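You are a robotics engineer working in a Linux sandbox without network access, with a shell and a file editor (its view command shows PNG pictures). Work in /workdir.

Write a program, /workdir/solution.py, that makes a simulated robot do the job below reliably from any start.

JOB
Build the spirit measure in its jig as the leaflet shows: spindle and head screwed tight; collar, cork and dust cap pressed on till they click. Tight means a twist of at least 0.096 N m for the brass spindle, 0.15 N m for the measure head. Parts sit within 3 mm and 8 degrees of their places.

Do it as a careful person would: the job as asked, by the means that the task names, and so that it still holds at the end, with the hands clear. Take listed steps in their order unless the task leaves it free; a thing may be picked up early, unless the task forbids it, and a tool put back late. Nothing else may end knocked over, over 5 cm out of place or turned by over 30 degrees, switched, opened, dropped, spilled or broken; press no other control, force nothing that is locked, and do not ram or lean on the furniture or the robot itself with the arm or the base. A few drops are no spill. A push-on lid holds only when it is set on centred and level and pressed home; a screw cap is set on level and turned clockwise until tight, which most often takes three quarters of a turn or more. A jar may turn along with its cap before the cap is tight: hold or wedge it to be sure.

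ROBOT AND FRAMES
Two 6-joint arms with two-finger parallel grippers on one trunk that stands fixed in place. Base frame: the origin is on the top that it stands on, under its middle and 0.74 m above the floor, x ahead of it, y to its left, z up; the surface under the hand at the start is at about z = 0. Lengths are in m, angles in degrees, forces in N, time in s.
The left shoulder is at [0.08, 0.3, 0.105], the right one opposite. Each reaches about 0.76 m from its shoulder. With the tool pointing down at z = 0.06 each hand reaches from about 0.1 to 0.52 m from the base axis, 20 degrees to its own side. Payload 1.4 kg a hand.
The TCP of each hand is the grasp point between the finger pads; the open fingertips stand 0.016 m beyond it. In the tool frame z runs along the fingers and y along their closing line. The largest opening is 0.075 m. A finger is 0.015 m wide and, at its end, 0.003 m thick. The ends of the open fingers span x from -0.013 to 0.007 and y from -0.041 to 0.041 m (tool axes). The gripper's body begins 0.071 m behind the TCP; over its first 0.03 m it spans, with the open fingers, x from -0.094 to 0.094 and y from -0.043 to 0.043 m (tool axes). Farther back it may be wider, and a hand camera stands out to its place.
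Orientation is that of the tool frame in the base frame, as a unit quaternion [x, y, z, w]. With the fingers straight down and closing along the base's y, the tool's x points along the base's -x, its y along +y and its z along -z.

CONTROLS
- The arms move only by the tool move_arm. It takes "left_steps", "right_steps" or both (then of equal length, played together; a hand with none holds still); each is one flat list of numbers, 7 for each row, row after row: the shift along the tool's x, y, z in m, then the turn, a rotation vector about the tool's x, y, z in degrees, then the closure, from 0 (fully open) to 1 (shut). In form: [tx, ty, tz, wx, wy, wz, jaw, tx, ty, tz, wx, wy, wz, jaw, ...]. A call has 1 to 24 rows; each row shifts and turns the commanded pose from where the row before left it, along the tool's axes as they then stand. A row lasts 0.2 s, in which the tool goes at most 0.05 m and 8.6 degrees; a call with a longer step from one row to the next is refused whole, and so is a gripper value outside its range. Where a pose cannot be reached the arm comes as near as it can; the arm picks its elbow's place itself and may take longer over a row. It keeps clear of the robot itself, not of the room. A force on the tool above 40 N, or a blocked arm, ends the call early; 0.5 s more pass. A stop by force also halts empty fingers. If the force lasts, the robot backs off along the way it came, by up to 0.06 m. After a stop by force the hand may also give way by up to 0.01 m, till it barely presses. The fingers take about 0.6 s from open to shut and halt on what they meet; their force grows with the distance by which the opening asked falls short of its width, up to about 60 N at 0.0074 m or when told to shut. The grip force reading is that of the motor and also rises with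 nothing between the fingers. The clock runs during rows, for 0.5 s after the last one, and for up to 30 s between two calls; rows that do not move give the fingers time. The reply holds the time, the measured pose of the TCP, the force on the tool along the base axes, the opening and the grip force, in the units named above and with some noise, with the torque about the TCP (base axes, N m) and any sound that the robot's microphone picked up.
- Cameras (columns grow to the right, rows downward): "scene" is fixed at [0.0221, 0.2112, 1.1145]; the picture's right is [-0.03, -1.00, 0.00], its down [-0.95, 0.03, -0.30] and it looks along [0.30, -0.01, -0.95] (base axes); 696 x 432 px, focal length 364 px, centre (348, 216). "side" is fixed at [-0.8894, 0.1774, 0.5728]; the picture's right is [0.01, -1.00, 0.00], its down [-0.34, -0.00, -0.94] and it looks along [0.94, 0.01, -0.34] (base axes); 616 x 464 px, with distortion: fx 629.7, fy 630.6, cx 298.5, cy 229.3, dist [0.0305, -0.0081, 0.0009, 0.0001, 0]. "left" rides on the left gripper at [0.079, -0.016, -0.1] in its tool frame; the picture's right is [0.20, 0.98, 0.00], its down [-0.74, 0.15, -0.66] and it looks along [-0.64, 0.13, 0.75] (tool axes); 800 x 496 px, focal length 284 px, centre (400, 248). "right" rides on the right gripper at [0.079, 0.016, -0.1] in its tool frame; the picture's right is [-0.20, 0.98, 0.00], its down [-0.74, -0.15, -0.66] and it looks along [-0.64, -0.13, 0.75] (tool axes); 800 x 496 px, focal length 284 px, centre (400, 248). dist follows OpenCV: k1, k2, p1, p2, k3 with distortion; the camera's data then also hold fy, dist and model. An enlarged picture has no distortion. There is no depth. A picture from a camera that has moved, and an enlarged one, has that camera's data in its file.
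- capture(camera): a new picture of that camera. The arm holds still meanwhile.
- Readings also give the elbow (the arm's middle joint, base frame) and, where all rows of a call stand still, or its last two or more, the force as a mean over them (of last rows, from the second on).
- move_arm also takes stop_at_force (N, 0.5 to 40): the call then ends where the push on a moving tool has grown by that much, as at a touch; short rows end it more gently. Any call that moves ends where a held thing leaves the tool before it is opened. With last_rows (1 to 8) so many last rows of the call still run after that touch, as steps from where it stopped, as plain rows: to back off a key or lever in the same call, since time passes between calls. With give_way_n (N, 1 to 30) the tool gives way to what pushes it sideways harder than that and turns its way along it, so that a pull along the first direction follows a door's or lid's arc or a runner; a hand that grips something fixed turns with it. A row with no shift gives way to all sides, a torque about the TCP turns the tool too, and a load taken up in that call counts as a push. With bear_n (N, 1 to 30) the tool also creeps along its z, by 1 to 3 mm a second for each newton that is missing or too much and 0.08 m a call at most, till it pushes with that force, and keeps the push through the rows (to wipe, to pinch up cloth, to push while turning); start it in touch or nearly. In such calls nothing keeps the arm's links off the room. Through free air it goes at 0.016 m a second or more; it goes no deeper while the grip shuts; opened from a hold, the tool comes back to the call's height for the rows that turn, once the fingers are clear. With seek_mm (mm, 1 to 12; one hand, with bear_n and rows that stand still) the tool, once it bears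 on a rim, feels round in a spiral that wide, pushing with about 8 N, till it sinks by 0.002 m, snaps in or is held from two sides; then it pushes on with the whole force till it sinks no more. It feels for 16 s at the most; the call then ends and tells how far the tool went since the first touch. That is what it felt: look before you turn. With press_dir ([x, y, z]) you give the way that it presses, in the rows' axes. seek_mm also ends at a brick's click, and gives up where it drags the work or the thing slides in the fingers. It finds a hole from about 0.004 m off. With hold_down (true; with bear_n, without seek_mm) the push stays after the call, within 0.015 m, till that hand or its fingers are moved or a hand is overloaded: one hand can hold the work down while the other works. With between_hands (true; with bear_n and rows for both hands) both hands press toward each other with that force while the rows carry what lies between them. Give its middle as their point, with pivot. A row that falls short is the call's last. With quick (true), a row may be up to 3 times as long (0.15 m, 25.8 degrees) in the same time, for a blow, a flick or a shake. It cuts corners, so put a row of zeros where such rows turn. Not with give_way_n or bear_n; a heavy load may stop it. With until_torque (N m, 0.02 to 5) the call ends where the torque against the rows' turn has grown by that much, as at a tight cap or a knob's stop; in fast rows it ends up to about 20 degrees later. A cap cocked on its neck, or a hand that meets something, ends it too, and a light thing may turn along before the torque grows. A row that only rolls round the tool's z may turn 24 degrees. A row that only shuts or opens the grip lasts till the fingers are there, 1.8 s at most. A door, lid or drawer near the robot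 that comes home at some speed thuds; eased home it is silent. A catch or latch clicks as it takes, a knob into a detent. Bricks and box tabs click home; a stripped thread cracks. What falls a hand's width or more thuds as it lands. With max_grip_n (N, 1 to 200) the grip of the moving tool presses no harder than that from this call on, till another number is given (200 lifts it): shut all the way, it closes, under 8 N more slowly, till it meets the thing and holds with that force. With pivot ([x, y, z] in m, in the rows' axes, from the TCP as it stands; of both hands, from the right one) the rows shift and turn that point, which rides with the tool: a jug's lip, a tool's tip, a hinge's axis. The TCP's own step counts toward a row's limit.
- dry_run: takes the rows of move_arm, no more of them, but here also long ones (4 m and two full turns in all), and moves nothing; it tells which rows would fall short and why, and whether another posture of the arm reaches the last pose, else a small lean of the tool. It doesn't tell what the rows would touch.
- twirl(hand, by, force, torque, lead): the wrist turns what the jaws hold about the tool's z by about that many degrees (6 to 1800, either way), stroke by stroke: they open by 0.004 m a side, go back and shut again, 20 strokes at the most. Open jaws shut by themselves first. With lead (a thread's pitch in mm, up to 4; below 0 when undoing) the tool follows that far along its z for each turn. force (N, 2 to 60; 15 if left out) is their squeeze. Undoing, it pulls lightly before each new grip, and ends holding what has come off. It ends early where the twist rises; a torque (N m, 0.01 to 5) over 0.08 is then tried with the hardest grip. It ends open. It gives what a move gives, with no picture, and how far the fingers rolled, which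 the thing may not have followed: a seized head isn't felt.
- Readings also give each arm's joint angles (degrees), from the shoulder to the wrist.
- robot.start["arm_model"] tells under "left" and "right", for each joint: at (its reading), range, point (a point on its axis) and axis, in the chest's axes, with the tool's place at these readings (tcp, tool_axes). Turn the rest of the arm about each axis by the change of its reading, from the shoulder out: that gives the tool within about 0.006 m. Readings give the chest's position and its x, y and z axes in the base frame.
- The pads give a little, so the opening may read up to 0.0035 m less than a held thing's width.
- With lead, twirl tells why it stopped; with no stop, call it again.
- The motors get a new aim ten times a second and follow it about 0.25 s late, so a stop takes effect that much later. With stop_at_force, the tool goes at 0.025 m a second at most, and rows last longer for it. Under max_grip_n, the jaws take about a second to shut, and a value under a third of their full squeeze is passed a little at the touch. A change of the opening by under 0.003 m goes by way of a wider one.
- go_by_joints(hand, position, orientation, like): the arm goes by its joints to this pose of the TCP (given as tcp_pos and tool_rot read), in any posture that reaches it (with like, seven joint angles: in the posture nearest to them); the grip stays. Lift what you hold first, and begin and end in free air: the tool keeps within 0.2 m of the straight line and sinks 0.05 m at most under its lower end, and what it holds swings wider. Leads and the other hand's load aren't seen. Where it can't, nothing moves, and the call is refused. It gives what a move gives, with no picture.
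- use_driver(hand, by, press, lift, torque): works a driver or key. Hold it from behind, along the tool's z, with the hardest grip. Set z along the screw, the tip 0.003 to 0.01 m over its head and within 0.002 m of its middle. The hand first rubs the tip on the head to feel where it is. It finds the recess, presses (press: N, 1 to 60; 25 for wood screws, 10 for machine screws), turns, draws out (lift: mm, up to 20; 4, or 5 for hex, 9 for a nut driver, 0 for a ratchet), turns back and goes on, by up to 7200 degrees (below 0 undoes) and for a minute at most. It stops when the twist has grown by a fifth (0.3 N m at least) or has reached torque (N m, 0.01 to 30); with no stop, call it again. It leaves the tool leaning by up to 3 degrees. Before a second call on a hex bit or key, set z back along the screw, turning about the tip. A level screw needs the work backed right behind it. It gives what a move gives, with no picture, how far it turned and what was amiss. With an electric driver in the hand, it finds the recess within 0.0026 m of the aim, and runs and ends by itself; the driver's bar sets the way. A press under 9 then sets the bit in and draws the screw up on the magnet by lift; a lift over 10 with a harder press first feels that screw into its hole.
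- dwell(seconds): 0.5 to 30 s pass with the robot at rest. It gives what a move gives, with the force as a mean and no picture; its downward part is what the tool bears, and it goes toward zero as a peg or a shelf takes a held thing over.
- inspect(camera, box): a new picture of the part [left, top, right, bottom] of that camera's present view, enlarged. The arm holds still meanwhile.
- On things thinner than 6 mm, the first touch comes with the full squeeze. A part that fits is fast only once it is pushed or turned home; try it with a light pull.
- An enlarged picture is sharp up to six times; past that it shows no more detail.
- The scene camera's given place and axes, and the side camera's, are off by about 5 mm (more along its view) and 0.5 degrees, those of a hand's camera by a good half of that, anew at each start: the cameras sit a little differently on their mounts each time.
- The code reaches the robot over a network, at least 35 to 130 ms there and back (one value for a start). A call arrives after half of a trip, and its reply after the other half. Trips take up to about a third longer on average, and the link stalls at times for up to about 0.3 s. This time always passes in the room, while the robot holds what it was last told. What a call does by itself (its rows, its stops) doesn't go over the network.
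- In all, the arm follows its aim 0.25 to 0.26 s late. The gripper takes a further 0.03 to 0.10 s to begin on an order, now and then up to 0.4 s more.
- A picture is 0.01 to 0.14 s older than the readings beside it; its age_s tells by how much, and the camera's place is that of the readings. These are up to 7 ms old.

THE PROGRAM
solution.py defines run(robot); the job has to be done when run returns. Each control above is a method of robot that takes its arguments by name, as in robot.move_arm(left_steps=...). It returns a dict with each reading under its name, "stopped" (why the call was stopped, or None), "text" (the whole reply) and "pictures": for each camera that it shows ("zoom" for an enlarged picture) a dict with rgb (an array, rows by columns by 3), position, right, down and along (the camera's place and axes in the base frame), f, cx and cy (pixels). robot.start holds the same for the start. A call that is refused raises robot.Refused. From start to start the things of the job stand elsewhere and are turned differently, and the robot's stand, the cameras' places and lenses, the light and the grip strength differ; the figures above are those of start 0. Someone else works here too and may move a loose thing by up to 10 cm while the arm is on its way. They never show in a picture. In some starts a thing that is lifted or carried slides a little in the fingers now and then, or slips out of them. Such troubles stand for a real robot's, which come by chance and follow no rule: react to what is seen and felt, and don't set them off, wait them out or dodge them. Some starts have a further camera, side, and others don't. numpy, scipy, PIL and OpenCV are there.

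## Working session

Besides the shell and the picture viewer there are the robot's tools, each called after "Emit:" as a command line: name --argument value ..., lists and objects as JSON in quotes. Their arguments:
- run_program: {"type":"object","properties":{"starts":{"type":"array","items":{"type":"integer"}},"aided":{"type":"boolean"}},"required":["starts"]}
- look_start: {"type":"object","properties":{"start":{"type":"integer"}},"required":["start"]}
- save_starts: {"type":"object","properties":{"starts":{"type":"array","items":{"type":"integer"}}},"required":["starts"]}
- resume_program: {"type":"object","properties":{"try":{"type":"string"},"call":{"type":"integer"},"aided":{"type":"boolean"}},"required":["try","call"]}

Start 0 reads:
time_s: 0.0
left_tcp_pos: [0.4001, 0.2926, 0.1154]
left_tool_rot: [-0.003, 1.0, -0.009, 0.002]
left_wrist_force: [-0.6, -0.9, -0.6]
left_wrist_torque: [-0.01, -0.05, 0.0]
left_gripper_width: 0.0752
left_finger_force: 0.0
left_joint angles: [0.6, 24.9, 0.0, 76.4, 78.5, 89.0, 1.0]
left_elbow: [0.191, 0.2986, 0.3466]
right_tcp_pos: [0.3987, -0.2927, 0.1223]
right_tool_rot: [0.003, 1.0, 0.009, -0.006]
right_wrist_force: [-0.2, 0.2, 0.2]
right_wrist_torque: [0.01, -0.03, 0.03]
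right_gripper_width: 0.0751
right_finger_force: 0.1
right_joint angles: [0.6, 25.6, 0.0, 73.8, 81.2, 89.0, 1.0]
right_elbow: [0.1952, -0.2987, 0.343]
chest position: [-0.0, -0.0, 0.105]
chest axes: [[1.0, 0.0, 0.0], [0.0, 1.0, 0.0], [0.0, 0.0, 1.0]]
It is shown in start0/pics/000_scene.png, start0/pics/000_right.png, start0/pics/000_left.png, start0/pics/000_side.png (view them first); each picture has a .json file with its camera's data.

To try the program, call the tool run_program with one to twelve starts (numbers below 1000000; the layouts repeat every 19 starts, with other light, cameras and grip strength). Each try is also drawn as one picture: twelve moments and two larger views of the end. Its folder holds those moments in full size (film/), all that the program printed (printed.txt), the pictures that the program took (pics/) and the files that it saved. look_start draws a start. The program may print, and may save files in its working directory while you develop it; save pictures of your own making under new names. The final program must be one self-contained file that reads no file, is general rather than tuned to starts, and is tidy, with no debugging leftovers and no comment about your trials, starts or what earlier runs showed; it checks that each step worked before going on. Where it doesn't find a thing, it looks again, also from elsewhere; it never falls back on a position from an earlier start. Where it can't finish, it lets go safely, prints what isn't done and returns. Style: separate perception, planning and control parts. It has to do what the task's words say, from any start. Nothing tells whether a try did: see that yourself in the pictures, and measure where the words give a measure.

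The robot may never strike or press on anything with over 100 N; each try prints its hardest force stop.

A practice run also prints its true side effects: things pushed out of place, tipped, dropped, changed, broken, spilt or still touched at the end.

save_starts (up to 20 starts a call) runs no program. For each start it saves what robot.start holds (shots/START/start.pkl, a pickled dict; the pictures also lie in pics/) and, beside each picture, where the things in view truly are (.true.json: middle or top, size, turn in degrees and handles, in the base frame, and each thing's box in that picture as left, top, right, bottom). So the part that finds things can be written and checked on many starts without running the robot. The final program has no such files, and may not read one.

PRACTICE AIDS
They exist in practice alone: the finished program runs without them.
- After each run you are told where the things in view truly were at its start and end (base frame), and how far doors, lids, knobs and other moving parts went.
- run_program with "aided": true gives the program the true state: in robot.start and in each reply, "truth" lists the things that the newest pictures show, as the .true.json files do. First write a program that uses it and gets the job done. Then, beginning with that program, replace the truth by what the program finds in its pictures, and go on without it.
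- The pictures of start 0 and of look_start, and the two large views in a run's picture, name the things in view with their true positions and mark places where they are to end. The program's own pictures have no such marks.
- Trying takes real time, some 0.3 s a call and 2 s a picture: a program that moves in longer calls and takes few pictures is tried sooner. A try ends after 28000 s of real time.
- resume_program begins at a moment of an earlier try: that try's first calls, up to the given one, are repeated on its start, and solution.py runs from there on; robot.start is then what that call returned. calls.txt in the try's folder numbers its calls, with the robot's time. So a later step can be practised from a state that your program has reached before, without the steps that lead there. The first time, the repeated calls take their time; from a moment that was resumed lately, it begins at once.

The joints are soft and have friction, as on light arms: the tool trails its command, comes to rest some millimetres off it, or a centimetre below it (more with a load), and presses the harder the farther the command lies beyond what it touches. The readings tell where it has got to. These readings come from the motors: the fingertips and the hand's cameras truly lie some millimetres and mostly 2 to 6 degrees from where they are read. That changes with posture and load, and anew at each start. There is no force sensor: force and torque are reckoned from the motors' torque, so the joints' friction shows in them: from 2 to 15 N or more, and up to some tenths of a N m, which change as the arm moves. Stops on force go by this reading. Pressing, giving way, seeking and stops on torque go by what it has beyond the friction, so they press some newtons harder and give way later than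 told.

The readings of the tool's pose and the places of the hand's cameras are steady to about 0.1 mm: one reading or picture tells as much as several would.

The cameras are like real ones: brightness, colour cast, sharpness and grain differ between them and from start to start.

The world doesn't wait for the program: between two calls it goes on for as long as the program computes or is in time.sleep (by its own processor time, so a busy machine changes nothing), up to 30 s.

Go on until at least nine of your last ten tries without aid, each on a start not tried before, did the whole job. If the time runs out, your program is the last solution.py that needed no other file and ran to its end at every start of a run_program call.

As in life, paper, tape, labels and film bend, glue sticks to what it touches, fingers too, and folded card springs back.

```bash
cd /workdir; ls -laR . | head -50; nproc; free -g; python3 -V; python3 -c "import numpy, scipy, cv2, PIL; print(numpy.__version__, scipy.__version__, cv2.__version__, PIL.__version__)"
```

```text
.:
total 16
drwxr-xr-x  4 agent agent 4096 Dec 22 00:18 .
drwxr-xr-x 22 root  root  4096 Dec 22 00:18 ..
drwxr-xr-x  2 agent agent 4096 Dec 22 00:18 pics
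drwxr-xr-x  3 agent agent 4096 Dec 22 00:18 start0

./pics:
total 8
drwxr-xr-x 2 agent agent 4096 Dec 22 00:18 .
drwxr-xr-x 4 agent agent 4096 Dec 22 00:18 ..

./start0:
total 12
drwxr-xr-x 3 agent agent 4096 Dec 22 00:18 .
drwxr-xr-x 4 agent agent 4096 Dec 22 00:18 ..
drwxr-xr-x 2 agent agent 4096 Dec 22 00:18 pics

./start0/pics:
total 1624
drwxr-xr-x 2 agent agent   4096 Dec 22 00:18 .
drwxr-xr-x 3 agent agent   4096 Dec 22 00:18 ..
-rw-r--r-- 1 agent agent    198 Jan  1  1970 000_left.json
-rw-r--r-- 1 agent agent 461206 Jan  1  1970 000_left.png
-rw-r--r-- 1 agent agent    197 Jan  1  1970 000_right.json
-rw-r--r-- 1 agent agent 417834 Jan  1  1970 000_right.png
-rw-r--r-- 1 agent agent    197 Jan  1  1970 000_scene.json
-rw-r--r-- 1 agent agent 390724 Jan  1  1970 000_scene.png
-rw-r--r-- 1 agent agent    274 Jan  1  1970 000_side.json
-rw-r--r-- 1 agent agent 358725 Jan  1  1970 000_side.png
2
               total        used        free      shared  buff/cache   available
Mem:               3           0           3           0           0           3
Swap:              0           0           0
Python 3.13.15
2.3.5 1.16.1 4.12.0 12.3.0
```

View /workdir/start0/pics/000_scene.png

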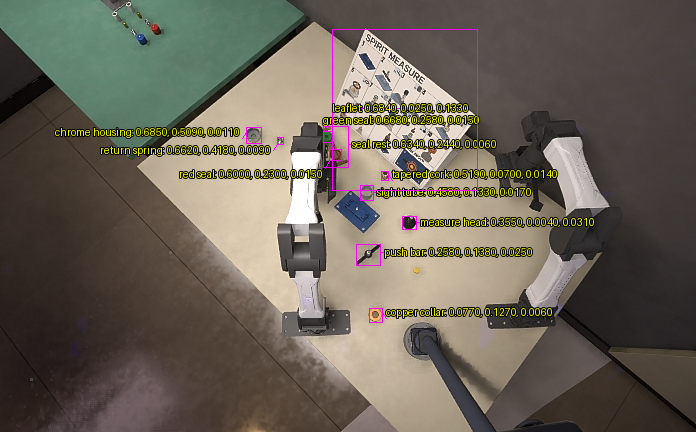

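View /workdir/start0/pics/000_right.png

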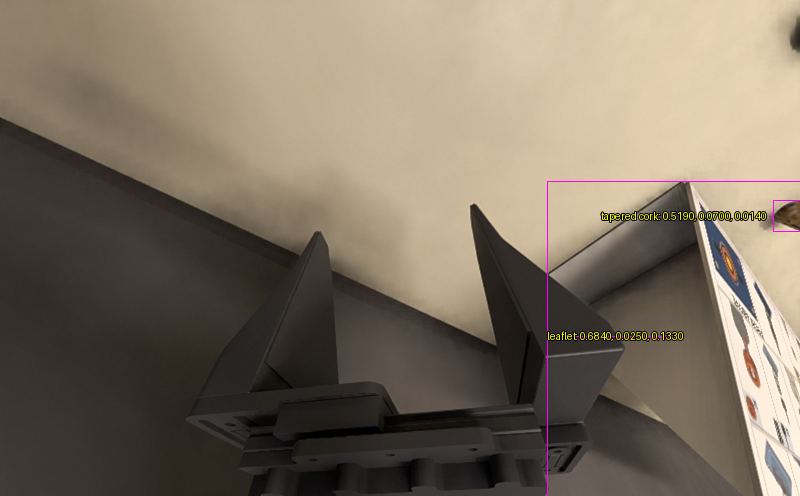

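View /workdir/start0/pics/000_left.png

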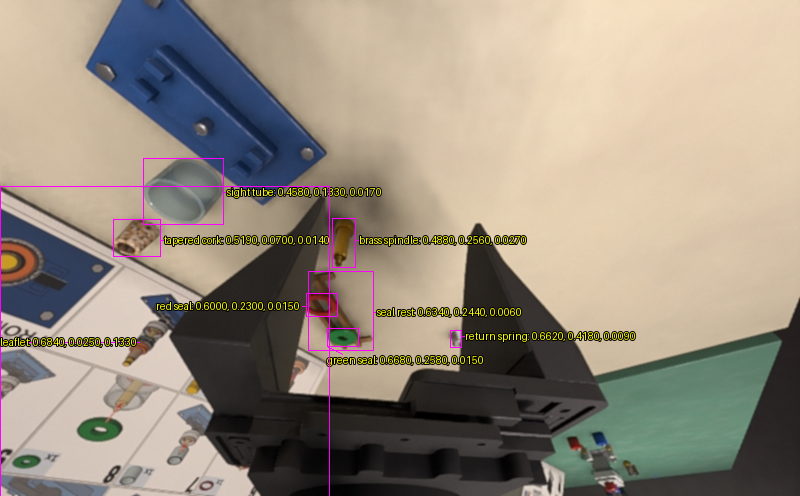

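View /workdir/start0/pics/000_side.png

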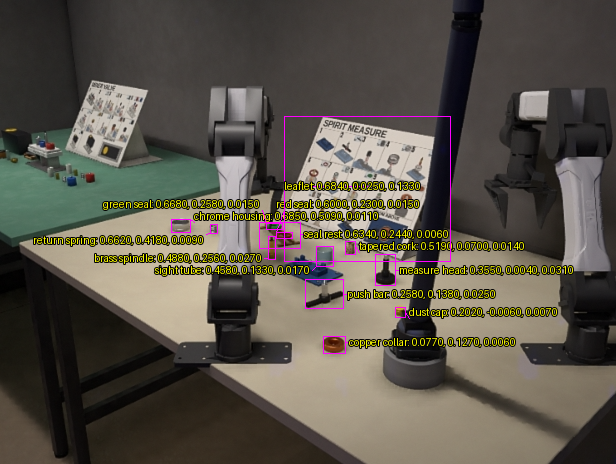

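Emit:
save_starts --starts '[0,1,2,3,4,5,6,7,8,9,10,11,12,13,14,15,16,17,18]'

```text
shots/0: start.pkl, pics/000_scene.true.json, pics/000_right.true.json, pics/000_left.true.json, pics/000_side.true.json
shots/1: start.pkl, pics/000_scene.true.json, pics/000_right.true.json, pics/000_left.true.json, pics/000_side.true.json
shots/2: start.pkl, pics/000_scene.true.json, pics/000_right.true.json, pics/000_left.true.json, pics/000_side.true.json
shots/3: start.pkl, pics/000_scene.true.json, pics/000_right.true.json, pics/000_left.true.json, pics/000_side.true.json
shots/4: start.pkl, pics/000_scene.true.json, pics/000_right.true.json, pics/000_left.true.json, pics/000_side.true.json
shots/5: start.pkl, pics/000_scene.true.json, pics/000_right.true.json, pics/000_left.true.json, pics/000_side.true.json
shots/6: start.pkl, pics/000_scene.true.json, pics/000_right.true.json, pics/000_left.true.json, pics/000_side.true.json
shots/7: start.pkl, pics/000_scene.true.json, pics/000_right.true.json, pics/000_left.true.json, pics/000_side.true.json
shots/8: start.pkl, pics/000_scene.true.json, pics/000_right.true.json, pics/000_left.true.json, pics/000_side.true.json
shots/9: start.pkl, pics/000_scene.true.json, pics/000_right.true.json, pics/000_left.true.json, pics/000_side.true.json
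shots/10: start.pkl, pics/000_scene.true.json, pics/000_right.true.json, pics/000_left.true.json, pics/000_side.true.json
shots/11: start.pkl, pics/000_scene.true.json, pics/000_right.true.json, pics/000_left.true.json, pics/000_side.true.json
shots/12: start.pkl, pics/000_scene.true.json, pics/000_right.true.json, pics/000_left.true.json, pics/000_side.true.json
shots/13: start.pkl, pics/000_scene.true.json, pics/000_right.true.json, pics/000_left.true.json, pics/000_side.true.json
shots/14: start.pkl, pics/000_scene.true.json, pics/000_right.true.json, pics/000_left.true.json, pics/000_side.true.json
shots/15: start.pkl, pics/000_scene.true.json, pics/000_right.true.json, pics/000_left.true.json, pics/000_side.true.json
shots/16: start.pkl, pics/000_scene.true.json, pics/000_right.true.json, pics/000_left.true.json, pics/000_side.true.json
shots/17: start.pkl, pics/000_scene.true.json, pics/000_right.true.json, pics/000_left.true.json, pics/000_side.true.json
shots/18: start.pkl, pics/000_scene.true.json, pics/000_right.true.json, pics/000_left.true.json, pics/000_side.true.json
```

```bash
cd /workdir; cat start0/pics/*.json; ls -R shots | head -40
```

```text
{"position": [0.3207, 0.2772, 0.2158], "right": [-0.2093, 0.9777, -0.0175], "down": [0.7344, 0.169, 0.6573], "along": [0.6456, 0.1246, -0.7534], "f": 284.0, "cx": 400.0, "cy": 248.0, "age_s": 0.018}{"position": [0.3211, -0.2767, 0.2253], "right": [0.2082, 0.978, 0.0142], "down": [0.7454, -0.1681, 0.645], "along": [0.6332, -0.1237, -0.764], "f": 284.0, "cx": 400.0, "cy": 248.0, "age_s": 0.044}{"position": [0.0221, 0.2112, 1.1145], "right": [-0.0296, -0.9996, 0.0], "down": [-0.952, 0.0282, -0.3049], "along": [0.3047, -0.009, -0.9524], "f": 363.5, "cx": 348.0, "cy": 216.0, "age_s": 0.045}{"position": [-0.8894, 0.1774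, 0.5728], "right": [0.0079, -1.0, 0.0], "down": [-0.3431, -0.0027, -0.9393], "along": [0.9393, 0.0074, -0.3431], "f": 629.7, "cx": 298.5, "cy": 229.3, "fy": 630.6, "dist": [0.0305, -0.0081, 0.0009, 0.0001, 0], "model": "radial", "age_s": 0.036}shots:
0
1
10
11
12
13
14
15
16
17
18
2
3
4
5
6
7
8
9

shots/0:
pics
start.pkl

shots/0/pics:
000_left.json
000_left.png
000_left.true.json
000_right.json
000_right.png
000_right.true.json
000_scene.json
000_scene.png
000_scene.true.json
000_side.json
000_side.png
000_side.true.json

shots/1:
```

```bash
cd /workdir; cat shots/0/pics/000_scene.true.json; echo; cat shots/0/pics/000_side.true.json; echo; python3 -c "
import pickle
d=pickle.load(open('shots/0/start.pkl','rb'))
for k,v in d.items():
    if k=='pictures': 
        for c,p in v.items(): print(c, {a:(b.shape if a=='rgb' else b) for a,b in p.items()})
    else: print(k, v)
"
```

```text
{"time_s": 0.0, "things": [{"name": "push bar", "centre": [0.258, 0.138, 0.025], "size": [0.092, 0.024, 0.049], "yaw": 127.0, "tilt": 0, "foot_top_z": [0.0, 0.049], "box": [356, 244, 380, 265]}, {"name": "return spring", "centre": [0.662, 0.418, 0.009], "size": [0.019, 0.019, 0.018], "yaw": -123.0, "tilt": 0, "foot_top_z": [0.0, 0.018], "box": [277, 137, 283, 144]}, {"name": "chrome housing", "centre": [0.685, 0.509, 0.011], "size": [0.048, 0.048, 0.021], "yaw": -85.0, "tilt": 0, "foot_top_z": [0.0, 0.021], "box": [246, 127, 261, 143]}, {"name": "red seal", "centre": [0.6, 0.23, 0.015], "size": [0.04, 0.04, 0.005], "yaw": -158.0, "tilt": 0, "foot_top_z": [0.012, 0.017], "box": [329, 149, 341, 160]}, {"name": "sight tube", "centre": [0.458, 0.133, 0.017], "size": [0.04, 0.04, 0.034], "yaw": -101.0, "tilt": 0, "foot_top_z": [0.0, 0.034], "box": [360, 185, 373, 200]}, {"name": "green seal",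 "centre": [0.668, 0.258, 0.015], "size": [0.04, 0.04, 0.005], "yaw": -158.0, "tilt": 0, "foot_top_z": [0.012, 0.017], "box": [323, 131, 332, 142]}, {"name": "brass spindle", "centre": [0.488, 0.256, 0.027], "size": [0.018, 0.018, 0.053], "yaw": -70.0, "tilt": 0, "foot_top_z": [0.0, 0.053]}, {"name": "measure head", "centre": [0.355, 0.004, 0.031], "size": [0.044, 0.044, 0.062], "yaw": 41.0, "tilt": 0, "foot_top_z": [0.0, 0.062], "box": [402, 216, 416, 229]}, {"name": "copper collar", "centre": [0.077, 0.127, 0.006], "size": [0.038, 0.038, 0.012], "yaw": -121.0, "tilt": 0, "foot_top_z": [0.0, 0.012], "box": [369, 308, 382, 322]}, {"name": "tapered cork", "centre": [0.519, 0.07, 0.014], "size": [0.024, 0.024, 0.028], "yaw": 14.0, "tilt": 0, "foot_top_z": [0.0, 0.028], "box": [381, 171, 388, 180]}, {"name": "dust cap", "centre": [0.202, -0.006, 0.007], "size": [0.016, 0.016, 0.014], "yaw": -87.0, "tilt": 0, "foot_top_z": [0.0, 0.014]}, {"name": "seal rest", "centre": [0.634, 0.244, 0.006], "size": [0.15, 0.06, 0.012], "yaw": -158.0, "tilt": 0, "foot_top_z": [0.0, 0.012], "box": [323, 126, 348, 167]}, {"name": "leaflet", "centre": [0.684, 0.025, 0.133], "size": [0.42, 0.193, 0.265], "yaw": -138.0, "tilt": 0, "foot_top_z": [0.0, 0.265], "box": [332, 29, 477, 190]}]}
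{"time_s": 0.0, "things": [{"name": "push bar", "centre": [0.258, 0.138, 0.025], "size": [0.092, 0.024, 0.049], "yaw": 127.0, "tilt": 0, "foot_top_z": [0.0, 0.049], "box": [305, 279, 343, 308]}, {"name": "return spring", "centre": [0.662, 0.418, 0.009], "size": [0.019, 0.019, 0.018], "yaw": -123.0, "tilt": 0, "foot_top_z": [0.0, 0.018], "box": [210, 224, 217, 233]}, {"name": "chrome housing", "centre": [0.685, 0.509, 0.011], "size": [0.048, 0.048, 0.021], "yaw": -85.0, "tilt": 0, "foot_top_z": [0.0, 0.021], "box": [171, 219, 190, 232]}, {"name": "red seal", "centre": [0.6, 0.23, 0.015], "size": [0.04, 0.04, 0.005], "yaw": -158.0, "tilt": 0, "foot_top_z": [0.012, 0.017], "box": [276, 232, 292, 238]}, {"name": "sight tube", "centre": [0.458, 0.133, 0.017], "size": [0.04, 0.04, 0.034], "yaw": -101.0, "tilt": 0, "foot_top_z": [0.0, 0.034], "box": [316, 246, 333, 266]}, {"name": "green seal", "centre": [0.668, 0.258, 0.015], "size": [0.04, 0.04, 0.005], "yaw": -158.0, "tilt": 0, "foot_top_z": [0.012, 0.017], "box": [266, 223, 282, 229]}, {"name": "brass spindle", "centre": [0.488, 0.256, 0.027], "size": [0.018, 0.018, 0.053], "yaw": -70.0, "tilt": 0, "foot_top_z": [0.0, 0.053], "box": [268, 236, 275, 259]}, {"name": "measure head", "centre": [0.355, 0.004, 0.031], "size": [0.044, 0.044, 0.062], "yaw": 41.0, "tilt": 0, "foot_top_z": [0.0, 0.062], "box": [375, 254, 395, 285]}, {"name": "copper collar", "centre": [0.077, 0.127, 0.006], "size": [0.038, 0.038, 0.012], "yaw": -121.0, "tilt": 0, "foot_top_z": [0.0, 0.012], "box": [323, 336, 345, 353]}, {"name": "tapered cork", "centre": [0.519, 0.07, 0.014], "size": [0.024, 0.024, 0.028], "yaw": 14.0, "tilt": 0, "foot_top_z": [0.0, 0.028], "box": [345, 241, 355, 254]}, {"name": "dust cap", "centre": [0.202, -0.006, 0.007], "size": [0.016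, 0.016, 0.014], "yaw": -87.0, "tilt": 0, "foot_top_z": [0.0, 0.014], "box": [395, 307, 405, 317]}, {"name": "seal rest", "centre": [0.634, 0.244, 0.006], "size": [0.15, 0.06, 0.012], "yaw": -158.0, "tilt": 0, "foot_top_z": [0.0, 0.012], "box": [259, 222, 300, 248]}, {"name": "leaflet", "centre": [0.684, 0.025, 0.133], "size": [0.42, 0.193, 0.265], "yaw": -138.0, "tilt": 0, "foot_top_z": [0.0, 0.265], "box": [284, 116, 450, 261]}]}
stopped None
text time_s: 0.0
left_tcp_pos: [0.4001, 0.2926, 0.1154]
left_tool_rot: [-0.003, 1.0, -0.009, 0.002]
left_wrist_force: [-0.6, -0.9, -0.6]
left_wrist_torque: [-0.01, -0.05, 0.0]
left_gripper_width: 0.0752
left_finger_force: 0.0
left_joint angles: [0.6, 24.9, 0.0, 76.4, 78.5, 89.0, 1.0]
left_elbow: [0.191, 0.2986, 0.3466]
right_tcp_pos: [0.3987, -0.2927, 0.1223]
right_tool_rot: [0.003, 1.0, 0.009, -0.006]
right_wrist_force: [-0.2, 0.2, 0.2]
right_wrist_torque: [0.01, -0.03, 0.03]
right_gripper_width: 0.0751
right_finger_force: 0.1
right_joint angles: [0.6, 25.6, 0.0, 73.8, 81.2, 89.0, 1.0]
right_elbow: [0.1952, -0.2987, 0.343]
chest position: [-0.0, -0.0, 0.105]
chest axes: [[1.0, 0.0, 0.0], [0.0, 1.0, 0.0], [0.0, 0.0, 1.0]]
time_s 0.0
left_tcp_pos [0.4001, 0.2926, 0.1154]
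left_tool_rot [-0.003, 1.0, -0.009, 0.002]
left_wrist_force [-0.6, -0.9, -0.6]
left_wrist_torque [-0.01, -0.05, 0.0]
left_gripper_width 0.0752
left_finger_force 0.0
left_joint angles [0.6, 24.9, 0.0, 76.4, 78.5, 89.0, 1.0]
left_elbow [0.191, 0.2986, 0.3466]
right_tcp_pos [0.3987, -0.2927, 0.1223]
right_tool_rot [0.003, 1.0, 0.009, -0.006]
right_wrist_force [-0.2, 0.2, 0.2]
right_wrist_torque [0.01, -0.03, 0.03]
right_gripper_width 0.0751
right_finger_force 0.1
right_joint angles [0.6, 25.6, 0.0, 73.8, 81.2, 89.0, 1.0]
right_elbow [0.1952, -0.2987, 0.343]
chest position [-0.0, -0.0, 0.105]
chest axes [[1.0, 0.0, 0.0], [0.0, 1.0, 0.0], [0.0, 0.0, 1.0]]
scene {'position': array([0.0221, 0.2112, 1.1145]), 'right': array([-0.0296, -0.9996,  0.    ]), 'down': array([-0.952 ,  0.0282, -0.3049]), 'along': array([ 0.3047, -0.009 , -0.9524]), 'f': 363.5, 'cx': 348.0, 'cy': 216.0, 'age_s': 0.045, 'rgb': (432, 696, 3)}
right {'position': array([ 0.3211, -0.2767,  0.2253]), 'right': array([0.2082, 0.978 , 0.0142]), 'down': array([ 0.7454, -0.1681,  0.645 ]), 'along': array([ 0.6332, -0.1237, -0.764 ]), 'f': 284.0, 'cx': 400.0, 'cy': 248.0, 'age_s': 0.044, 'rgb': (496, 800, 3)}
left {'position': array([0.3207, 0.2772, 0.2158]), 'right': array([-0.2093,  0.9777, -0.0175]), 'down': array([0.7344, 0.169 , 0.6573]), 'along': array([ 0.6456,  0.1246, -0.7534]), 'f': 284.0, 'cx': 400.0, 'cy': 248.0, 'age_s': 0.018, 'rgb': (496, 800, 3)}
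side {'position': array([-0.8894,  0.1774,  0.5728]), 'right': array([ 0.0079, -1.    ,  0.    ]), 'down': array([-0.3431, -0.0027, -0.9393]), 'along': array([ 0.9393,  0.0074, -0.3431]), 'f': 629.7, 'cx': 298.5, 'cy': 229.3, 'fy': 630.6, 'dist': array([ 0.0305, -0.0081,  0.0009,  0.0001,  0.    ]), 'model': 'radial', 'age_s': 0.036, 'rgb': (464, 616, 3)}
arm_model {'left': {'at': [0.65, 24.86, 0.0, 76.36, 78.53, 89.02, 0.99], 'range': [[-148.0, 173.0], [-88.0, 118.0], [0.0, 0.0], [2.0, 175.0], [-88.0, 88.0], [2.0, 178.0], [-118.0, 118.0]], 'point': [[0.06, 0.3, -0.0409], [0.08, 0.2997, 0.0], [0.08, 0.2997, 0.0], [0.191, 0.2985, 0.2396], [0.4429, 0.2957, 0.2508], [0.4828, 0.2952, 0.1769], [0.4434, 0.2951, 0.1415]], 'axis': [[0.0, 0.0, -1.0], [0.0113, 0.9999, 0.0], [0.0, 0.0, 0.0], [0.0113, 0.9999, 0.0], [0.0113, 0.9999, 0.0], [0.9999, -0.0113, 0.0044], [-0.0042, 0.0171, 0.9998]], 'slides': [False, False, False, False, False, False, False], 'tcp': [0.4, 0.2926, 0.0103], 'tool_axes': [[-1.0, -0.0061, -0.0041], [-0.006, 0.9998, -0.0171], [0.0042, -0.0171, -0.9998]]}, 'right': {'at': [0.61, 25.64, 0.0, 73.83, 81.24, 89.02, 0.95], 'range': [[-148.0, 173.0], [-88.0, 118.0], [0.0, 0.0], [2.0, 175.0], [-88.0, 88.0], [2.0, 178.0], [-118.0, 118.0]], 'point': [[0.06, -0.3, -0.0409], [0.08, -0.2998, 0.0], [0.08, -0.2998, 0.0], [0.1942, -0.2985, 0.238], [0.4458, -0.2958, 0.2569], [0.4843, -0.2955, 0.1824], [0.4444, -0.2953, 0.1476]], 'axis': [[0.0, 0.0, 1.0], [-0.0107, 0.9999, 0.0], [0.0, 0.0, 0.0], [-0.0107, 0.9999, 0.0], [-0.0107, 0.9999, 0.0], [-0.9999, -0.0107, 0.0124], [-0.0125, 0.017, -0.9998]], 'slides': [False, False, False, False, False, False, False], 'tcp': [0.3988, -0.2928, 0.0172], 'tool_axes': [[-0.9999, 0.006, 0.0126], [0.0062, 0.9998, 0.0169], [-0.0125, 0.017, -0.9998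]]}}
```

```bash
cd /workdir; mkdir -p tmp; python3 -c "
import pickle, numpy as np, cv2, json
ims=[]
for s in range(19):
    d=pickle.load(open(f'shots/{s}/start.pkl','rb'))
    p=d['pictures']['scene']
    print(s, list(d['pictures']), p['rgb'].shape, p['position'], p['along'], p['f'], d['left_tcp_pos'], d['right_tcp_pos'], d['chest position'], d['left_elbow'], d['right_elbow'])
    im=p['rgb'].copy()
    im=cv2.resize(im,(696,432))
    cv2.putText(im,str(s),(10,30),0,1,(255,255,0),2)
    ims.append(im)
ims.append(ims[0]*0)
for k in range(0,20,4):
    g=np.vstack([np.hstack(ims[k:k+2]),np.hstack(ims[k+2:k+4])])
    cv2.imwrite(f'tmp/scenes{k//4}.png',g[...,::-1])
"
python3 -c "
import json,glob
for s in range(19):
    th={}
    for f in glob.glob(f'/workdir/shots/{s}/pics/*.true.json'):
        for t in json.load(open(f))['things']: th[t['name']]=t
    print('--',s)
    for n in sorted(th): t=th[n]; print('   ',n,t['centre'],t['size'],t['yaw'],t['tilt'],t['foot_top_z'], {k:v for k,v in t.items() if k not in ('name','centre','size','yaw','tilt','foot_top_z','box')})
" | head -150
```

```text
0 ['scene', 'right', 'left', 'side'] (432, 696, 3) [0.0221 0.2112 1.1145] [ 0.3047 -0.009  -0.9524] 363.5 [0.4001, 0.2926, 0.1154] [0.3987, -0.2927, 0.1223] [-0.0, -0.0, 0.105] [0.191, 0.2986, 0.3466] [0.1952, -0.2987, 0.343]
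1 ['scene', 'right', 'left', 'side'] (432, 696, 3) [ 0.44   -0.0415  1.0582] [-0.2005 -0.2184 -0.955 ] 496.2 [0.3885, 0.2194, 0.1165] [0.399, -0.2921, 0.1228] [-0.0, 0.0, 0.1052] [0.1879, 0.2725, 0.3473] [0.1954, -0.299, 0.3443]
2 ['scene', 'right', 'left', 'side'] (432, 696, 3) [ 0.9929 -0.4185  0.8483] [-0.6529  0.2049 -0.7292] 494.0 [0.4005, 0.2924, 0.1129] [0.4003, -0.2933, 0.1223] [0.0001, 0.0001, 0.1049] [0.1906, 0.2993, 0.3456] [0.1942, -0.2992, 0.342]
3 ['scene', 'right', 'left', 'side'] (432, 696, 3) [-0.0028 -0.0109  1.1028] [ 0.1497 -0.0893 -0.9847] 397.0 [0.4, 0.292, 0.1152] [0.3989, -0.2929, 0.1224] [-0.0, 0.0001, 0.1049] [0.19, 0.3012, 0.3455] [0.1957, -0.2993, 0.3433]
4 ['scene', 'right', 'left', 'side'] (432, 696, 3) [ 0.0353 -0.0063  1.0323] [ 0.2122  0.0791 -0.974 ] 505.7 [0.3988, 0.2928, 0.1159] [0.4008, -0.2932, 0.1228] [-0.0001, 0.0001, 0.1051] [0.1895, 0.299, 0.3451] [0.1945, -0.2994, 0.3447]
5 ['scene', 'right', 'left', 'side'] (432, 696, 3) [0.5687 0.0621 1.4011] [-0.203  -0.2027 -0.958 ] 593.5 [0.4005, 0.292, 0.1232] [0.3991, -0.2916, 0.1168] [-0.0001, 0.0001, 0.1052] [0.1915, 0.3008, 0.3437] [0.1885, -0.2994, 0.3438]
6 ['scene', 'right', 'left', 'side'] (432, 696, 3) [0.3152 0.0743 1.0978] [-0.0305 -0.2388 -0.9706] 545.8 [0.3991, 0.2924, 0.1156] [0.3997, -0.2926, 0.1229] [0.0, -0.0, 0.1051] [0.1912, 0.2973, 0.3476] [0.1974, -0.2989, 0.3439]
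7 ['scene', 'right', 'left', 'side'] (432, 696, 3) [ 0.179  -0.3829  1.1474] [ 0.0952  0.1454 -0.9848] 425.2 [0.3082, 0.293, 0.1172] [0.1877, -0.6281, 0.1164] [-0.0001, 0.0001, 0.1051] [0.0977, 0.2984, 0.3698] [0.118, -0.4076, 0.3481]
8 ['scene', 'right', 'left', 'side'] (432, 696, 3) [0.0911 0.0088 1.0482] [ 0.1415  0.004  -0.9899] 518.1 [0.3996, 0.2921, 0.1155] [0.3992, -0.2926, 0.1225] [-0.0001, 0.0001, 0.1051] [0.1891, 0.2981, 0.3441] [0.1943, -0.298, 0.3422]
9 ['scene', 'right', 'left', 'side'] (432, 696, 3) [-1.0170e-01  5.0000e-04  1.0677e+00] [ 0.3637 -0.1131 -0.9246] 593.5 [0.2402, 0.4604, 0.1277] [0.3996, -0.2917, 0.1227] [-0.0001, 0.0001, 0.105] [0.0809, 0.3133, 0.3679] [0.1915, -0.2985, 0.3423]
10 ['scene', 'right', 'left', 'side'] (432, 696, 3) [0.0697 0.1041 1.0146] [ 0.0926 -0.1739 -0.9804] 404.6 [0.3996, 0.2924, 0.1151] [0.3988, -0.2929, 0.1231] [0.0001, 0.0, 0.105] [0.1896, 0.2978, 0.3438] [0.1931, -0.3003, 0.344]
11 ['scene', 'right', 'left', 'side'] (432, 696, 3) [0.4882 0.1723 1.1478] [-0.1073  0.1202 -0.9869] 530.2 [0.3991, 0.2924, 0.1207] [0.3975, -0.2933, 0.1264] [0.0001, 0.0002, 0.105] [0.1917, 0.2993, 0.344] [0.1973, -0.2995, 0.3425]
12 ['scene', 'right', 'left', 'side'] (432, 696, 3) [ 0.0534 -0.1049  1.0052] [ 0.2802 -0.0889 -0.9558] 526.2 [0.3878, 0.2189, 0.1227] [0.3998, -0.2942, 0.1223] [-0.0002, 0.0001, 0.1051] [0.1849, 0.2715, 0.3458] [0.1934, -0.3017, 0.3438]
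13 ['scene', 'right', 'left', 'side'] (432, 696, 3) [0.0553 0.2297 1.0053] [ 0.2229 -0.3874 -0.8946] 593.5 [0.3987, 0.2921, 0.1152] [0.3992, -0.2926, 0.1228] [0.0001, 0.0, 0.1051] [0.1903, 0.2981, 0.3454] [0.1962, -0.298, 0.3437]
14 ['scene', 'right', 'left', 'side'] (432, 696, 3) [ 0.5035 -0.0742  1.1135] [-0.1163  0.3496 -0.9296] 593.5 [0.3986, 0.2931, 0.116] [0.4002, -0.2932, 0.1224] [0.0001, -0.0, 0.1051] [0.1895, 0.2974, 0.3413] [0.1956, -0.2976, 0.3413]
15 ['scene', 'right', 'left', 'side'] (432, 696, 3) [ 0.4469 -0.3331  1.0875] [-0.1104  0.3022 -0.9468] 510.2 [0.3904, 0.219, 0.1302] [0.3994, -0.2934, 0.1243] [-0.0, -0.0, 0.1049] [0.1865, 0.272, 0.3452] [0.194, -0.3, 0.3429]
16 ['scene', 'right', 'left', 'side'] (432, 696, 3) [-0.0311  0.3958  1.0976] [ 0.1942 -0.153  -0.969 ] 394.2 [0.1884, 0.631, 0.1087] [0.3993, -0.2919, 0.1229] [0.0, -0.0, 0.1048] [0.1183, 0.4101, 0.3493] [0.1953, -0.2981, 0.3406]
17 ['scene', 'right', 'left', 'side'] (432, 696, 3) [0.2051 0.3999 1.1526] [ 0.1592 -0.1271 -0.979 ] 497.3 [0.1876, 0.6292, 0.1082] [0.3998, -0.2925, 0.1224] [0.0001, -0.0001, 0.1051] [0.1142, 0.4085, 0.3478] [0.1939, -0.2994, 0.3429]
18 ['scene', 'right', 'left', 'side'] (432, 696, 3) [0.0082 0.0982 1.0867] [ 0.336   0.1215 -0.934 ] 567.1 [0.3983, 0.2922, 0.1175] [0.3088, -0.293, 0.1247] [0.0, 0.0, 0.105] [0.1916, 0.2982, 0.3432] [0.0981, -0.2992, 0.3676]
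-- 0
    brass spindle [0.488, 0.256, 0.027] [0.018, 0.018, 0.053] -70.0 0 [0.0, 0.053] {}
    chrome housing [0.685, 0.509, 0.011] [0.048, 0.048, 0.021] -85.0 0 [0.0, 0.021] {}
    copper collar [0.077, 0.127, 0.006] [0.038, 0.038, 0.012] -121.0 0 [0.0, 0.012] {}
    dust cap [0.202, -0.006, 0.007] [0.016, 0.016, 0.014] -87.0 0 [0.0, 0.014] {}
    green seal [0.668, 0.258, 0.015] [0.04, 0.04, 0.005] -158.0 0 [0.012, 0.017] {}
    leaflet [0.684, 0.025, 0.133] [0.42, 0.193, 0.265] -138.0 0 [0.0, 0.265] {}
    measure head [0.355, 0.004, 0.031] [0.044, 0.044, 0.062] 41.0 0 [0.0, 0.062] {}
    push bar [0.258, 0.138, 0.025] [0.092, 0.024, 0.049] 127.0 0 [0.0, 0.049] {}
    red seal [0.6, 0.23, 0.015] [0.04, 0.04, 0.005] -158.0 0 [0.012, 0.017] {}
    return spring [0.662, 0.418, 0.009] [0.019, 0.019, 0.018] -123.0 0 [0.0, 0.018] {}
    seal rest [0.634, 0.244, 0.006] [0.15, 0.06, 0.012] -158.0 0 [0.0, 0.012] {}
    sight tube [0.458, 0.133, 0.017] [0.04, 0.04, 0.034] -101.0 0 [0.0, 0.034] {}
    tapered cork [0.519, 0.07, 0.014] [0.024, 0.024, 0.028] 14.0 0 [0.0, 0.028] {}
-- 1
    brass spindle [0.259, -0.32, 0.027] [0.018, 0.018, 0.053] -30.0 0 [0.0, 0.053] {}
    chrome housing [0.018, -0.11, 0.011] [0.048, 0.048, 0.021] 126.0 0 [0.0, 0.021] {}
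    copper collar [0.511, -0.337, 0.006] [0.038, 0.038, 0.012] -67.0 0 [0.0, 0.012] {}
    dust cap [0.295, -0.288, 0.007] [0.016, 0.016, 0.014] 56.0 0 [0.0, 0.014] {}
    green seal [0.126, -0.062, 0.015] [0.04, 0.04, 0.005] -49.0 0 [0.012, 0.017] {}
    leaflet [0.6, -0.015, 0.133] [0.42, 0.193, 0.265] -43.0 0 [0.0, 0.265] {}
    measure head [0.525, -0.161, 0.031] [0.044, 0.044, 0.062] -56.0 0 [0.0, 0.062] {}
    push bar [0.231, -0.237, 0.025] [0.092, 0.024, 0.049] -164.0 0 [0.0, 0.049] {}
    red seal [0.174, -0.118, 0.015] [0.04, 0.04, 0.005] -49.0 0 [0.012, 0.017] {}
    return spring [0.312, -0.096, 0.009] [0.019, 0.019, 0.018] -126.0 0 [0.0, 0.018] {}
    seal rest [0.15, -0.09, 0.006] [0.15, 0.06, 0.012] -49.0 0 [0.0, 0.012] {}
    sight tube [0.435, -0.152, 0.017] [0.04, 0.04, 0.034] -29.0 0 [0.0, 0.034] {}
    tapered cork [0.26, -0.148, 0.014] [0.024, 0.024, 0.028] 105.0 0 [0.0, 0.028] {}
-- 2
    brass spindle [0.45, -0.068, 0.027] [0.018, 0.018, 0.053] 78.0 0 [0.0, 0.053] {}
    chrome housing [0.056, -0.106, 0.011] [0.048, 0.048, 0.021] -4.0 0 [0.0, 0.021] {}
    copper collar [0.572, -0.341, 0.006] [0.038, 0.038, 0.012] -19.0 0 [0.0, 0.012] {}
    dust cap [0.594, -0.408, 0.007] [0.016, 0.016, 0.014] 126.0 0 [0.0, 0.014] {}
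    green seal [0.171, 0.046, 0.015] [0.04, 0.04, 0.005] -71.0 0 [0.012, 0.017] {}
    leaflet [0.668, -0.014, 0.133] [0.42, 0.193, 0.265] -48.0 0 [0.0, 0.265] {}
    measure head [0.487, -0.28, 0.031] [0.044, 0.044, 0.062] -167.0 0 [0.0, 0.062] {}
    push bar [0.325, -0.296, 0.025] [0.092, 0.024, 0.049] -93.0 0 [0.0, 0.049] {}
    red seal [0.196, -0.023, 0.015] [0.04, 0.04, 0.005] -71.0 0 [0.012, 0.017] {}
    return spring [0.412, 0.124, 0.009] [0.019, 0.019, 0.018] 101.0 0 [0.0, 0.018] {}
    seal rest [0.184, 0.011, 0.006] [0.15, 0.06, 0.012] -71.0 0 [0.0, 0.012] {}
    sight tube [0.633, -0.203, 0.017] [0.04, 0.04, 0.034] -8.0 0 [0.0, 0.034] {}
    tapered cork [0.297, -0.197, 0.014] [0.024, 0.024, 0.028] 101.0 0 [0.0, 0.028] {}
-- 3
    brass spindle [0.172, 0.237, 0.027] [0.018, 0.018, 0.053] 5.0 0 [0.0, 0.053] {}
    chrome housing [0.383, -0.037, 0.011] [0.048, 0.048, 0.021] 95.0 0 [0.0, 0.021] {}
    copper collar [0.298, -0.539, 0.006] [0.038, 0.038, 0.012] -168.0 0 [0.0, 0.012] {}
    dust cap [0.351, -0.299, 0.007] [0.016, 0.016, 0.014] -13.0 0 [0.0, 0.014] {}
    green seal [0.31, 0.227, 0.015] [0.04, 0.04, 0.005] -73.0 0 [0.012, 0.017] {}
    leaflet [0.629, -0.102, 0.133] [0.42, 0.193, 0.265] -96.0 0 [0.0, 0.265] {}
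    measure head [0.425, -0.241, 0.031] [0.044, 0.044, 0.062] -164.0 0 [0.0, 0.062] {}
    push bar [0.2, -0.169, 0.025] [0.092, 0.024, 0.049] 100.0 0 [0.0, 0.049] {}
    red seal [0.331, 0.157, 0.015] [0.04, 0.04, 0.005] -73.0 0 [0.012, 0.017] {}
    return spring [0.403, 0.036, 0.009] [0.019, 0.019, 0.018] 44.0 0 [0.0, 0.018] {}
    seal rest [0.321, 0.192, 0.006] [0.15, 0.06, 0.012] -73.0 0 [0.0, 0.012] {}
    sight tube [0.277, -0.28, 0.017] [0.04, 0.04, 0.034] 88.0 0 [0.0, 0.034] {}
    tapered cork [0.501, -0.422, 0.014] [0.024, 0.024, 0.028] -99.0 0 [0.0, 0.028] {}
-- 4
    brass spindle [0.259, -0.169, 0.027] [0.018, 0.018, 0.053] -167.0 0 [0.0, 0.053] {}
    chrome housing [0.261, 0.321, 0.011] [0.048, 0.048, 0.021] -65.0 0 [0.0, 0.021] {}
    copper collar [0.394, -0.098, 0.006] [0.038, 0.038, 0.012] 32.0 0 [0.0, 0.012] {}
    dust cap [0.249, -0.063, 0.007] [0.016, 0.016, 0.014] -151.0 0 [0.0, 0.014] {}
    green seal [0.276, 0.204, 0.015] [0.04, 0.04, 0.005] -98.0 0 [0.012, 0.017] {}
    leaflet [0.6, 0.031, 0.133] [0.42, 0.193, 0.265] -92.0 0 [0.0, 0.265] {}
    measure head [0.35, -0.202, 0.031] [0.044, 0.044, 0.062] 87.0 0 [0.0, 0.062] {}
    push bar [0.432, 0.032, 0.025] [0.092, 0.024, 0.049] -139.0 0 [0.0, 0.049] {}
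    red seal [0.266, 0.13, 0.015] [0.04, 0.04, 0.005] -98.0 0 [0.012, 0.017] {}
    return spring [0.204, -0.044, 0.009] [0.019, 0.019, 0.018] -30.0 0 [0.0, 0.018] {}
    seal rest [0.271, 0.167, 0.006] [0.15, 0.06, 0.012] -98.0 0 [0.0, 0.012] {}
    sight tube [0.244, -0.356, 0.017] [0.04, 0.04, 0.034] 100.0 0 [0.0, 0.034] {}
    tapered cork [0.297, -0.314, 0.014] [0.024, 0.024, 0.028] 86.0 0 [0.0, 0.028] {}
-- 5
    brass spindle [0.188, -0.21, 0.027] [0.018, 0.018, 0.053] 108.0 0 [0.0, 0.053] {}
    chrome housing [0.4, -0.194, 0.011] [0.048, 0.048, 0.021] -2.0 0 [0.0, 0.021] {}
    copper collar [0.293, -0.354, 0.006] [0.038, 0.038, 0.012] -111.0 0 [0.0, 0.012] {}
    dust cap [0.329, -0.588, 0.007] [0.016, 0.016, 0.014] -27.0 0 [0.0, 0.014] {}
    green seal [0.188, -0.057, 0.015] [0.04, 0.04, 0.005] -55.0 0 [0.012, 0.017] {}
    leaflet [0.558, -0.25, 0.133] [0.42, 0.193, 0.265] -84.0 0 [0.0, 0.265] {}
    measure head [0.368, -0.328, 0.031] [0.044, 0.044, 0.062] 47.0 0 [0.0, 0.062] {}
    push bar [0.339, -0.031, 0.025] [0.092, 0.024, 0.049] 100.0 0 [0.0, 0.049] {}
    red seal [0.23, -0.118, 0.015] [0.04, 0.04, 0.005] -55.0 0 [0.012, 0.017] {}
    return spring [0.379, 0.149, 0.009] [0.019, 0.019, 0.018] 15.0 0 [0.0, 0.018] {}
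    seal rest [0.209, -0.088, 0.006] [0.15, 0.06, 0.012] -55.0 0 [0.0, 0.012] {}
    sight tube [0.224, -0.361, 0.017] [0.04, 0.04, 0.034] -9.0 0 [0.0, 0.034] {}
    tapered cork [0.104, -0.2, 0.014] [0.024, 0.024, 0.028] 84.0 0 [0.0, 0.028] {}
-- 6
    brass spindle [0.294, -0.084, 0.027] [0.018, 0.018, 0.053] 4.0 0 [0.0, 0.053] {}
    chrome housing [0.016, 0.139, 0.011] [0.048, 0.048, 0.021] -156.0 0 [0.0, 0.021] {}
    copper collar [0.234, -0.214, 0.006] [0.038, 0.038, 0.012] 53.0 0 [0.0, 0.012] {}
    dust cap [0.512, -0.116, 0.007] [0.016, 0.016, 0.014] -23.0 0 [0.0, 0.014] {}
    green seal [0.28, 0.089, 0.015] [0.04, 0.04, 0.005] -16.0 0 [0.012, 0.017] {}
    leaflet [0.676, -0.049, 0.133] [0.42, 0.193, 0.265] -37.0 0 [0.0, 0.265] {}
    measure head [0.574, -0.308, 0.031] [0.044, 0.044, 0.062] -14.0 0 [0.0, 0.062] {}
    push bar [0.256, -0.131, 0.025] [0.092, 0.024, 0.049] 154.0 0 [0.0, 0.049] {}
    red seal [0.351, 0.068, 0.015] [0.04, 0.04, 0.005] -16.0 0 [0.012, 0.017] {}
    return spring [0.159, -0.153, 0.009] [0.019, 0.019, 0.018] -31.0 0 [0.0, 0.018] {}
    seal rest [0.316, 0.078, 0.006] [0.15, 0.06, 0.012] -16.0 0 [0.0, 0.012] {}
    sight tube [0.45, -0.083, 0.017] [0.04, 0.04, 0.034] -147.0 0 [0.0, 0.034] {}
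    tapered cork [0.392, -0.02, 0.014] [0.024, 0.024, 0.028] -169.0 0 [0.0, 0.028] {}
-- 7
    brass spindle [0.256, -0.2, 0.027] [0.018, 0.018, 0.053] -169.0 0 [0.0, 0.053] {}
    chrome housing [0.155, 0.009, 0.011] [0.048, 0.048, 0.021] -24.0 0 [0.0, 0.021] {}
    copper collar [0.255, -0.377, 0.006] [0.038, 0.038, 0.012] -26.0 0 [0.0, 0.012] {}
    dust cap [0.63, -0.406, 0.007] [0.016, 0.016, 0.014] -85.0 0 [0.0, 0.014] {}
    green seal [0.197, 0.099, 0.015] [0.04, 0.04, 0.005] -38.0 0 [0.012, 0.017] {}
    leaflet [0.553, 0.125, 0.133] [0.42, 0.193, 0.265] -51.0 0 [0.0, 0.265] {}
    measure head [0.47, -0.287, 0.031] [0.044, 0.044, 0.062] 164.0 0 [0.0, 0.062] {}
    push bar [0.394, -0.005, 0.025] [0.092, 0.024, 0.049] -74.0 0 [0.0, 0.049] {}
    red seal [0.255, 0.054, 0.015] [0.04, 0.04, 0.005] -38.0 0 [0.012, 0.017] {}
    return spring [0.251, -0.292, 0.009] [0.019, 0.019, 0.018] 91.0 0 [0.0, 0.018] {}
    seal rest [0.226, 0.077, 0.006] [0.15, 0.06, 0.012] -38.0 0 [0.0, 0.012] {}
    sight tube [0.464, -0.562, 0.017] [0.04, 0.04, 0.034] -146.0 0 [0.0, 0.034] {}
    tapered cork [0.471, -0.039, 0.014] [0.024, 0.024, 0.028] 0.0 0 [0.0, 0.028] {}
-- 8
    brass spindle [0.19, 0.205, 0.027] [0.018, 0.018, 0.053] 38.0 0 [0.0, 0.053] {}
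    chrome housing [0.251, 0.225, 0.011] [0.048, 0.048, 0.021] 67.0 0 [0.0, 0.021] {}
    copper collar [0.423, -0.327, 0.006] [0.038, 0.038, 0.012] -104.0 0 [0.0, 0.012] {}
    dust cap [0.319, -0.293, 0.007] [0.016, 0.016, 0.014] 119.0 0 [0.0, 0.014] {}
    green seal [0.401, 0.202, 0.015] [0.04, 0.04, 0.005] -92.0 0 [0.012, 0.017] {}
    leaflet [0.604, -0.114, 0.133] [0.42, 0.193, 0.265] -88.0 0 [0.0, 0.265] {}
    measure head [0.234, -0.456, 0.031] [0.044, 0.044, 0.062] 140.0 0 [0.0, 0.062] {}
    push bar [0.411, 0.01, 0.025] [0.092, 0.024, 0.049] 139.0 0 [0.0, 0.049] {}
    red seal [0.399, 0.128, 0.015] [0.04, 0.04, 0.005] -92.0 0 [0.012, 0.017] {}
    return spring [0.434, -0.114, 0.009] [0.019, 0.019, 0.018] 131.0 0 [0.0, 0.018] {}
    seal rest [0.4, 0.165, 0.006] [0.15, 0.06, 0.012] -92.0 0 [0.0, 0.012] {}
    sight tube [0.187, -0.12, 0.017] [0.04, 0.04, 0.034] 14.0 0 [0.0, 0.034] {}
    tapered cork [0.293, -0.374, 0.014] [0.024, 0.024, 0.028] -109.0 0 [0.0, 0.028] {}
-- 9
    brass spindle [0.363, 0.075, 0.027] [0.018, 0.018, 0.053] -115.0 0 [0.0, 0.053] {}
    chrome housing [0.234, -0.181, 0.011] [0.048, 0.048, 0.021] 32.0 0 [0.0, 0.021] {}
    copper collar [0.422, -0.046, 0.006] [0.038, 0.038, 0.012] -148.0 0 [0.0, 0.012] {}
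    dust cap [0.33, -0.364, 0.007] [0.016, 0.016, 0.014] 57.0 0 [0.0, 0.014] {}
    green seal [0.14, 0.181, 0.015] [0.04, 0.04, 0.005] -48.0 0 [0.012, 0.017] {}
    leaflet [0.5, 0.176, 0.133] [0.42, 0.193, 0.265] -44.0 0 [0.0, 0.265] {}
    measure head [0.399, -0.2, 0.031] [0.044, 0.044, 0.062] -101.0 0 [0.0, 0.062] {}
    push bar [0.292, 0.036, 0.025] [0.092, 0.024, 0.049] 155.0 0 [0.0, 0.049] {}
    red seal [0.189, 0.126, 0.015] [0.04, 0.04, 0.005] -48.0 0 [0.012, 0.017] {}
    return spring [0.1, -0.091, 0.009] [0.019, 0.019, 0.018] 29.0 0 [0.0, 0.018] {}
    seal rest [0.165, 0.154, 0.006] [0.15, 0.06, 0.012] -48.0 0 [0.0, 0.012] {}
    sight tube [0.479, -0.231, 0.017] [0.04, 0.04, 0.034] 166.0 0 [0.0, 0.034] {}
    tapered cork [0.244, -0.27, 0.014] [0.024, 0.024, 0.028] 56.0 0 [0.0, 0.028] {}
-- 10
    brass spindle [0.401, -0.033, 0.027] [0.018, 0.018, 0.053] -157.0 0 [0.0, 0.053] {}
    chrome housing [0.21, 0.226, 0.011] [0.048, 0.048, 0.021] -29.0 0 [0.0, 0.021] {}
    copper collar [0.352, -0.261, 0.006] [0.038, 0.038, 0.012] 18.0 0 [0.0, 0.012] {}
    dust cap [0.242, -0.234, 0.007] [0.016, 0.016, 0.014] 70.0 0 [0.0, 0.014] {}
    green seal [0.343, 0.167, 0.015] [0.04, 0.04, 0.005] -88.0 0 [0.012, 0.017] {}
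    leaflet [0.625, -0.06, 0.133] [0.42, 0.193, 0.265] -89.0 0 [0.0, 0.265] {}
    measure head [0.147, -0.149, 0.031] [0.044, 0.044, 0.062] 172.0 0 [0.0, 0.062] {}
    push bar [0.218, -0.357, 0.025] [0.092, 0.024, 0.049] -73.0 0 [0.0, 0.049] {}
    red seal [0.346, 0.093, 0.015] [0.04, 0.04, 0.005] -88.0 0 [0.012, 0.017] {}Exception ignored on flushing sys.stdout:
BrokenPipeError: [Errno 32] Broken pipe
```

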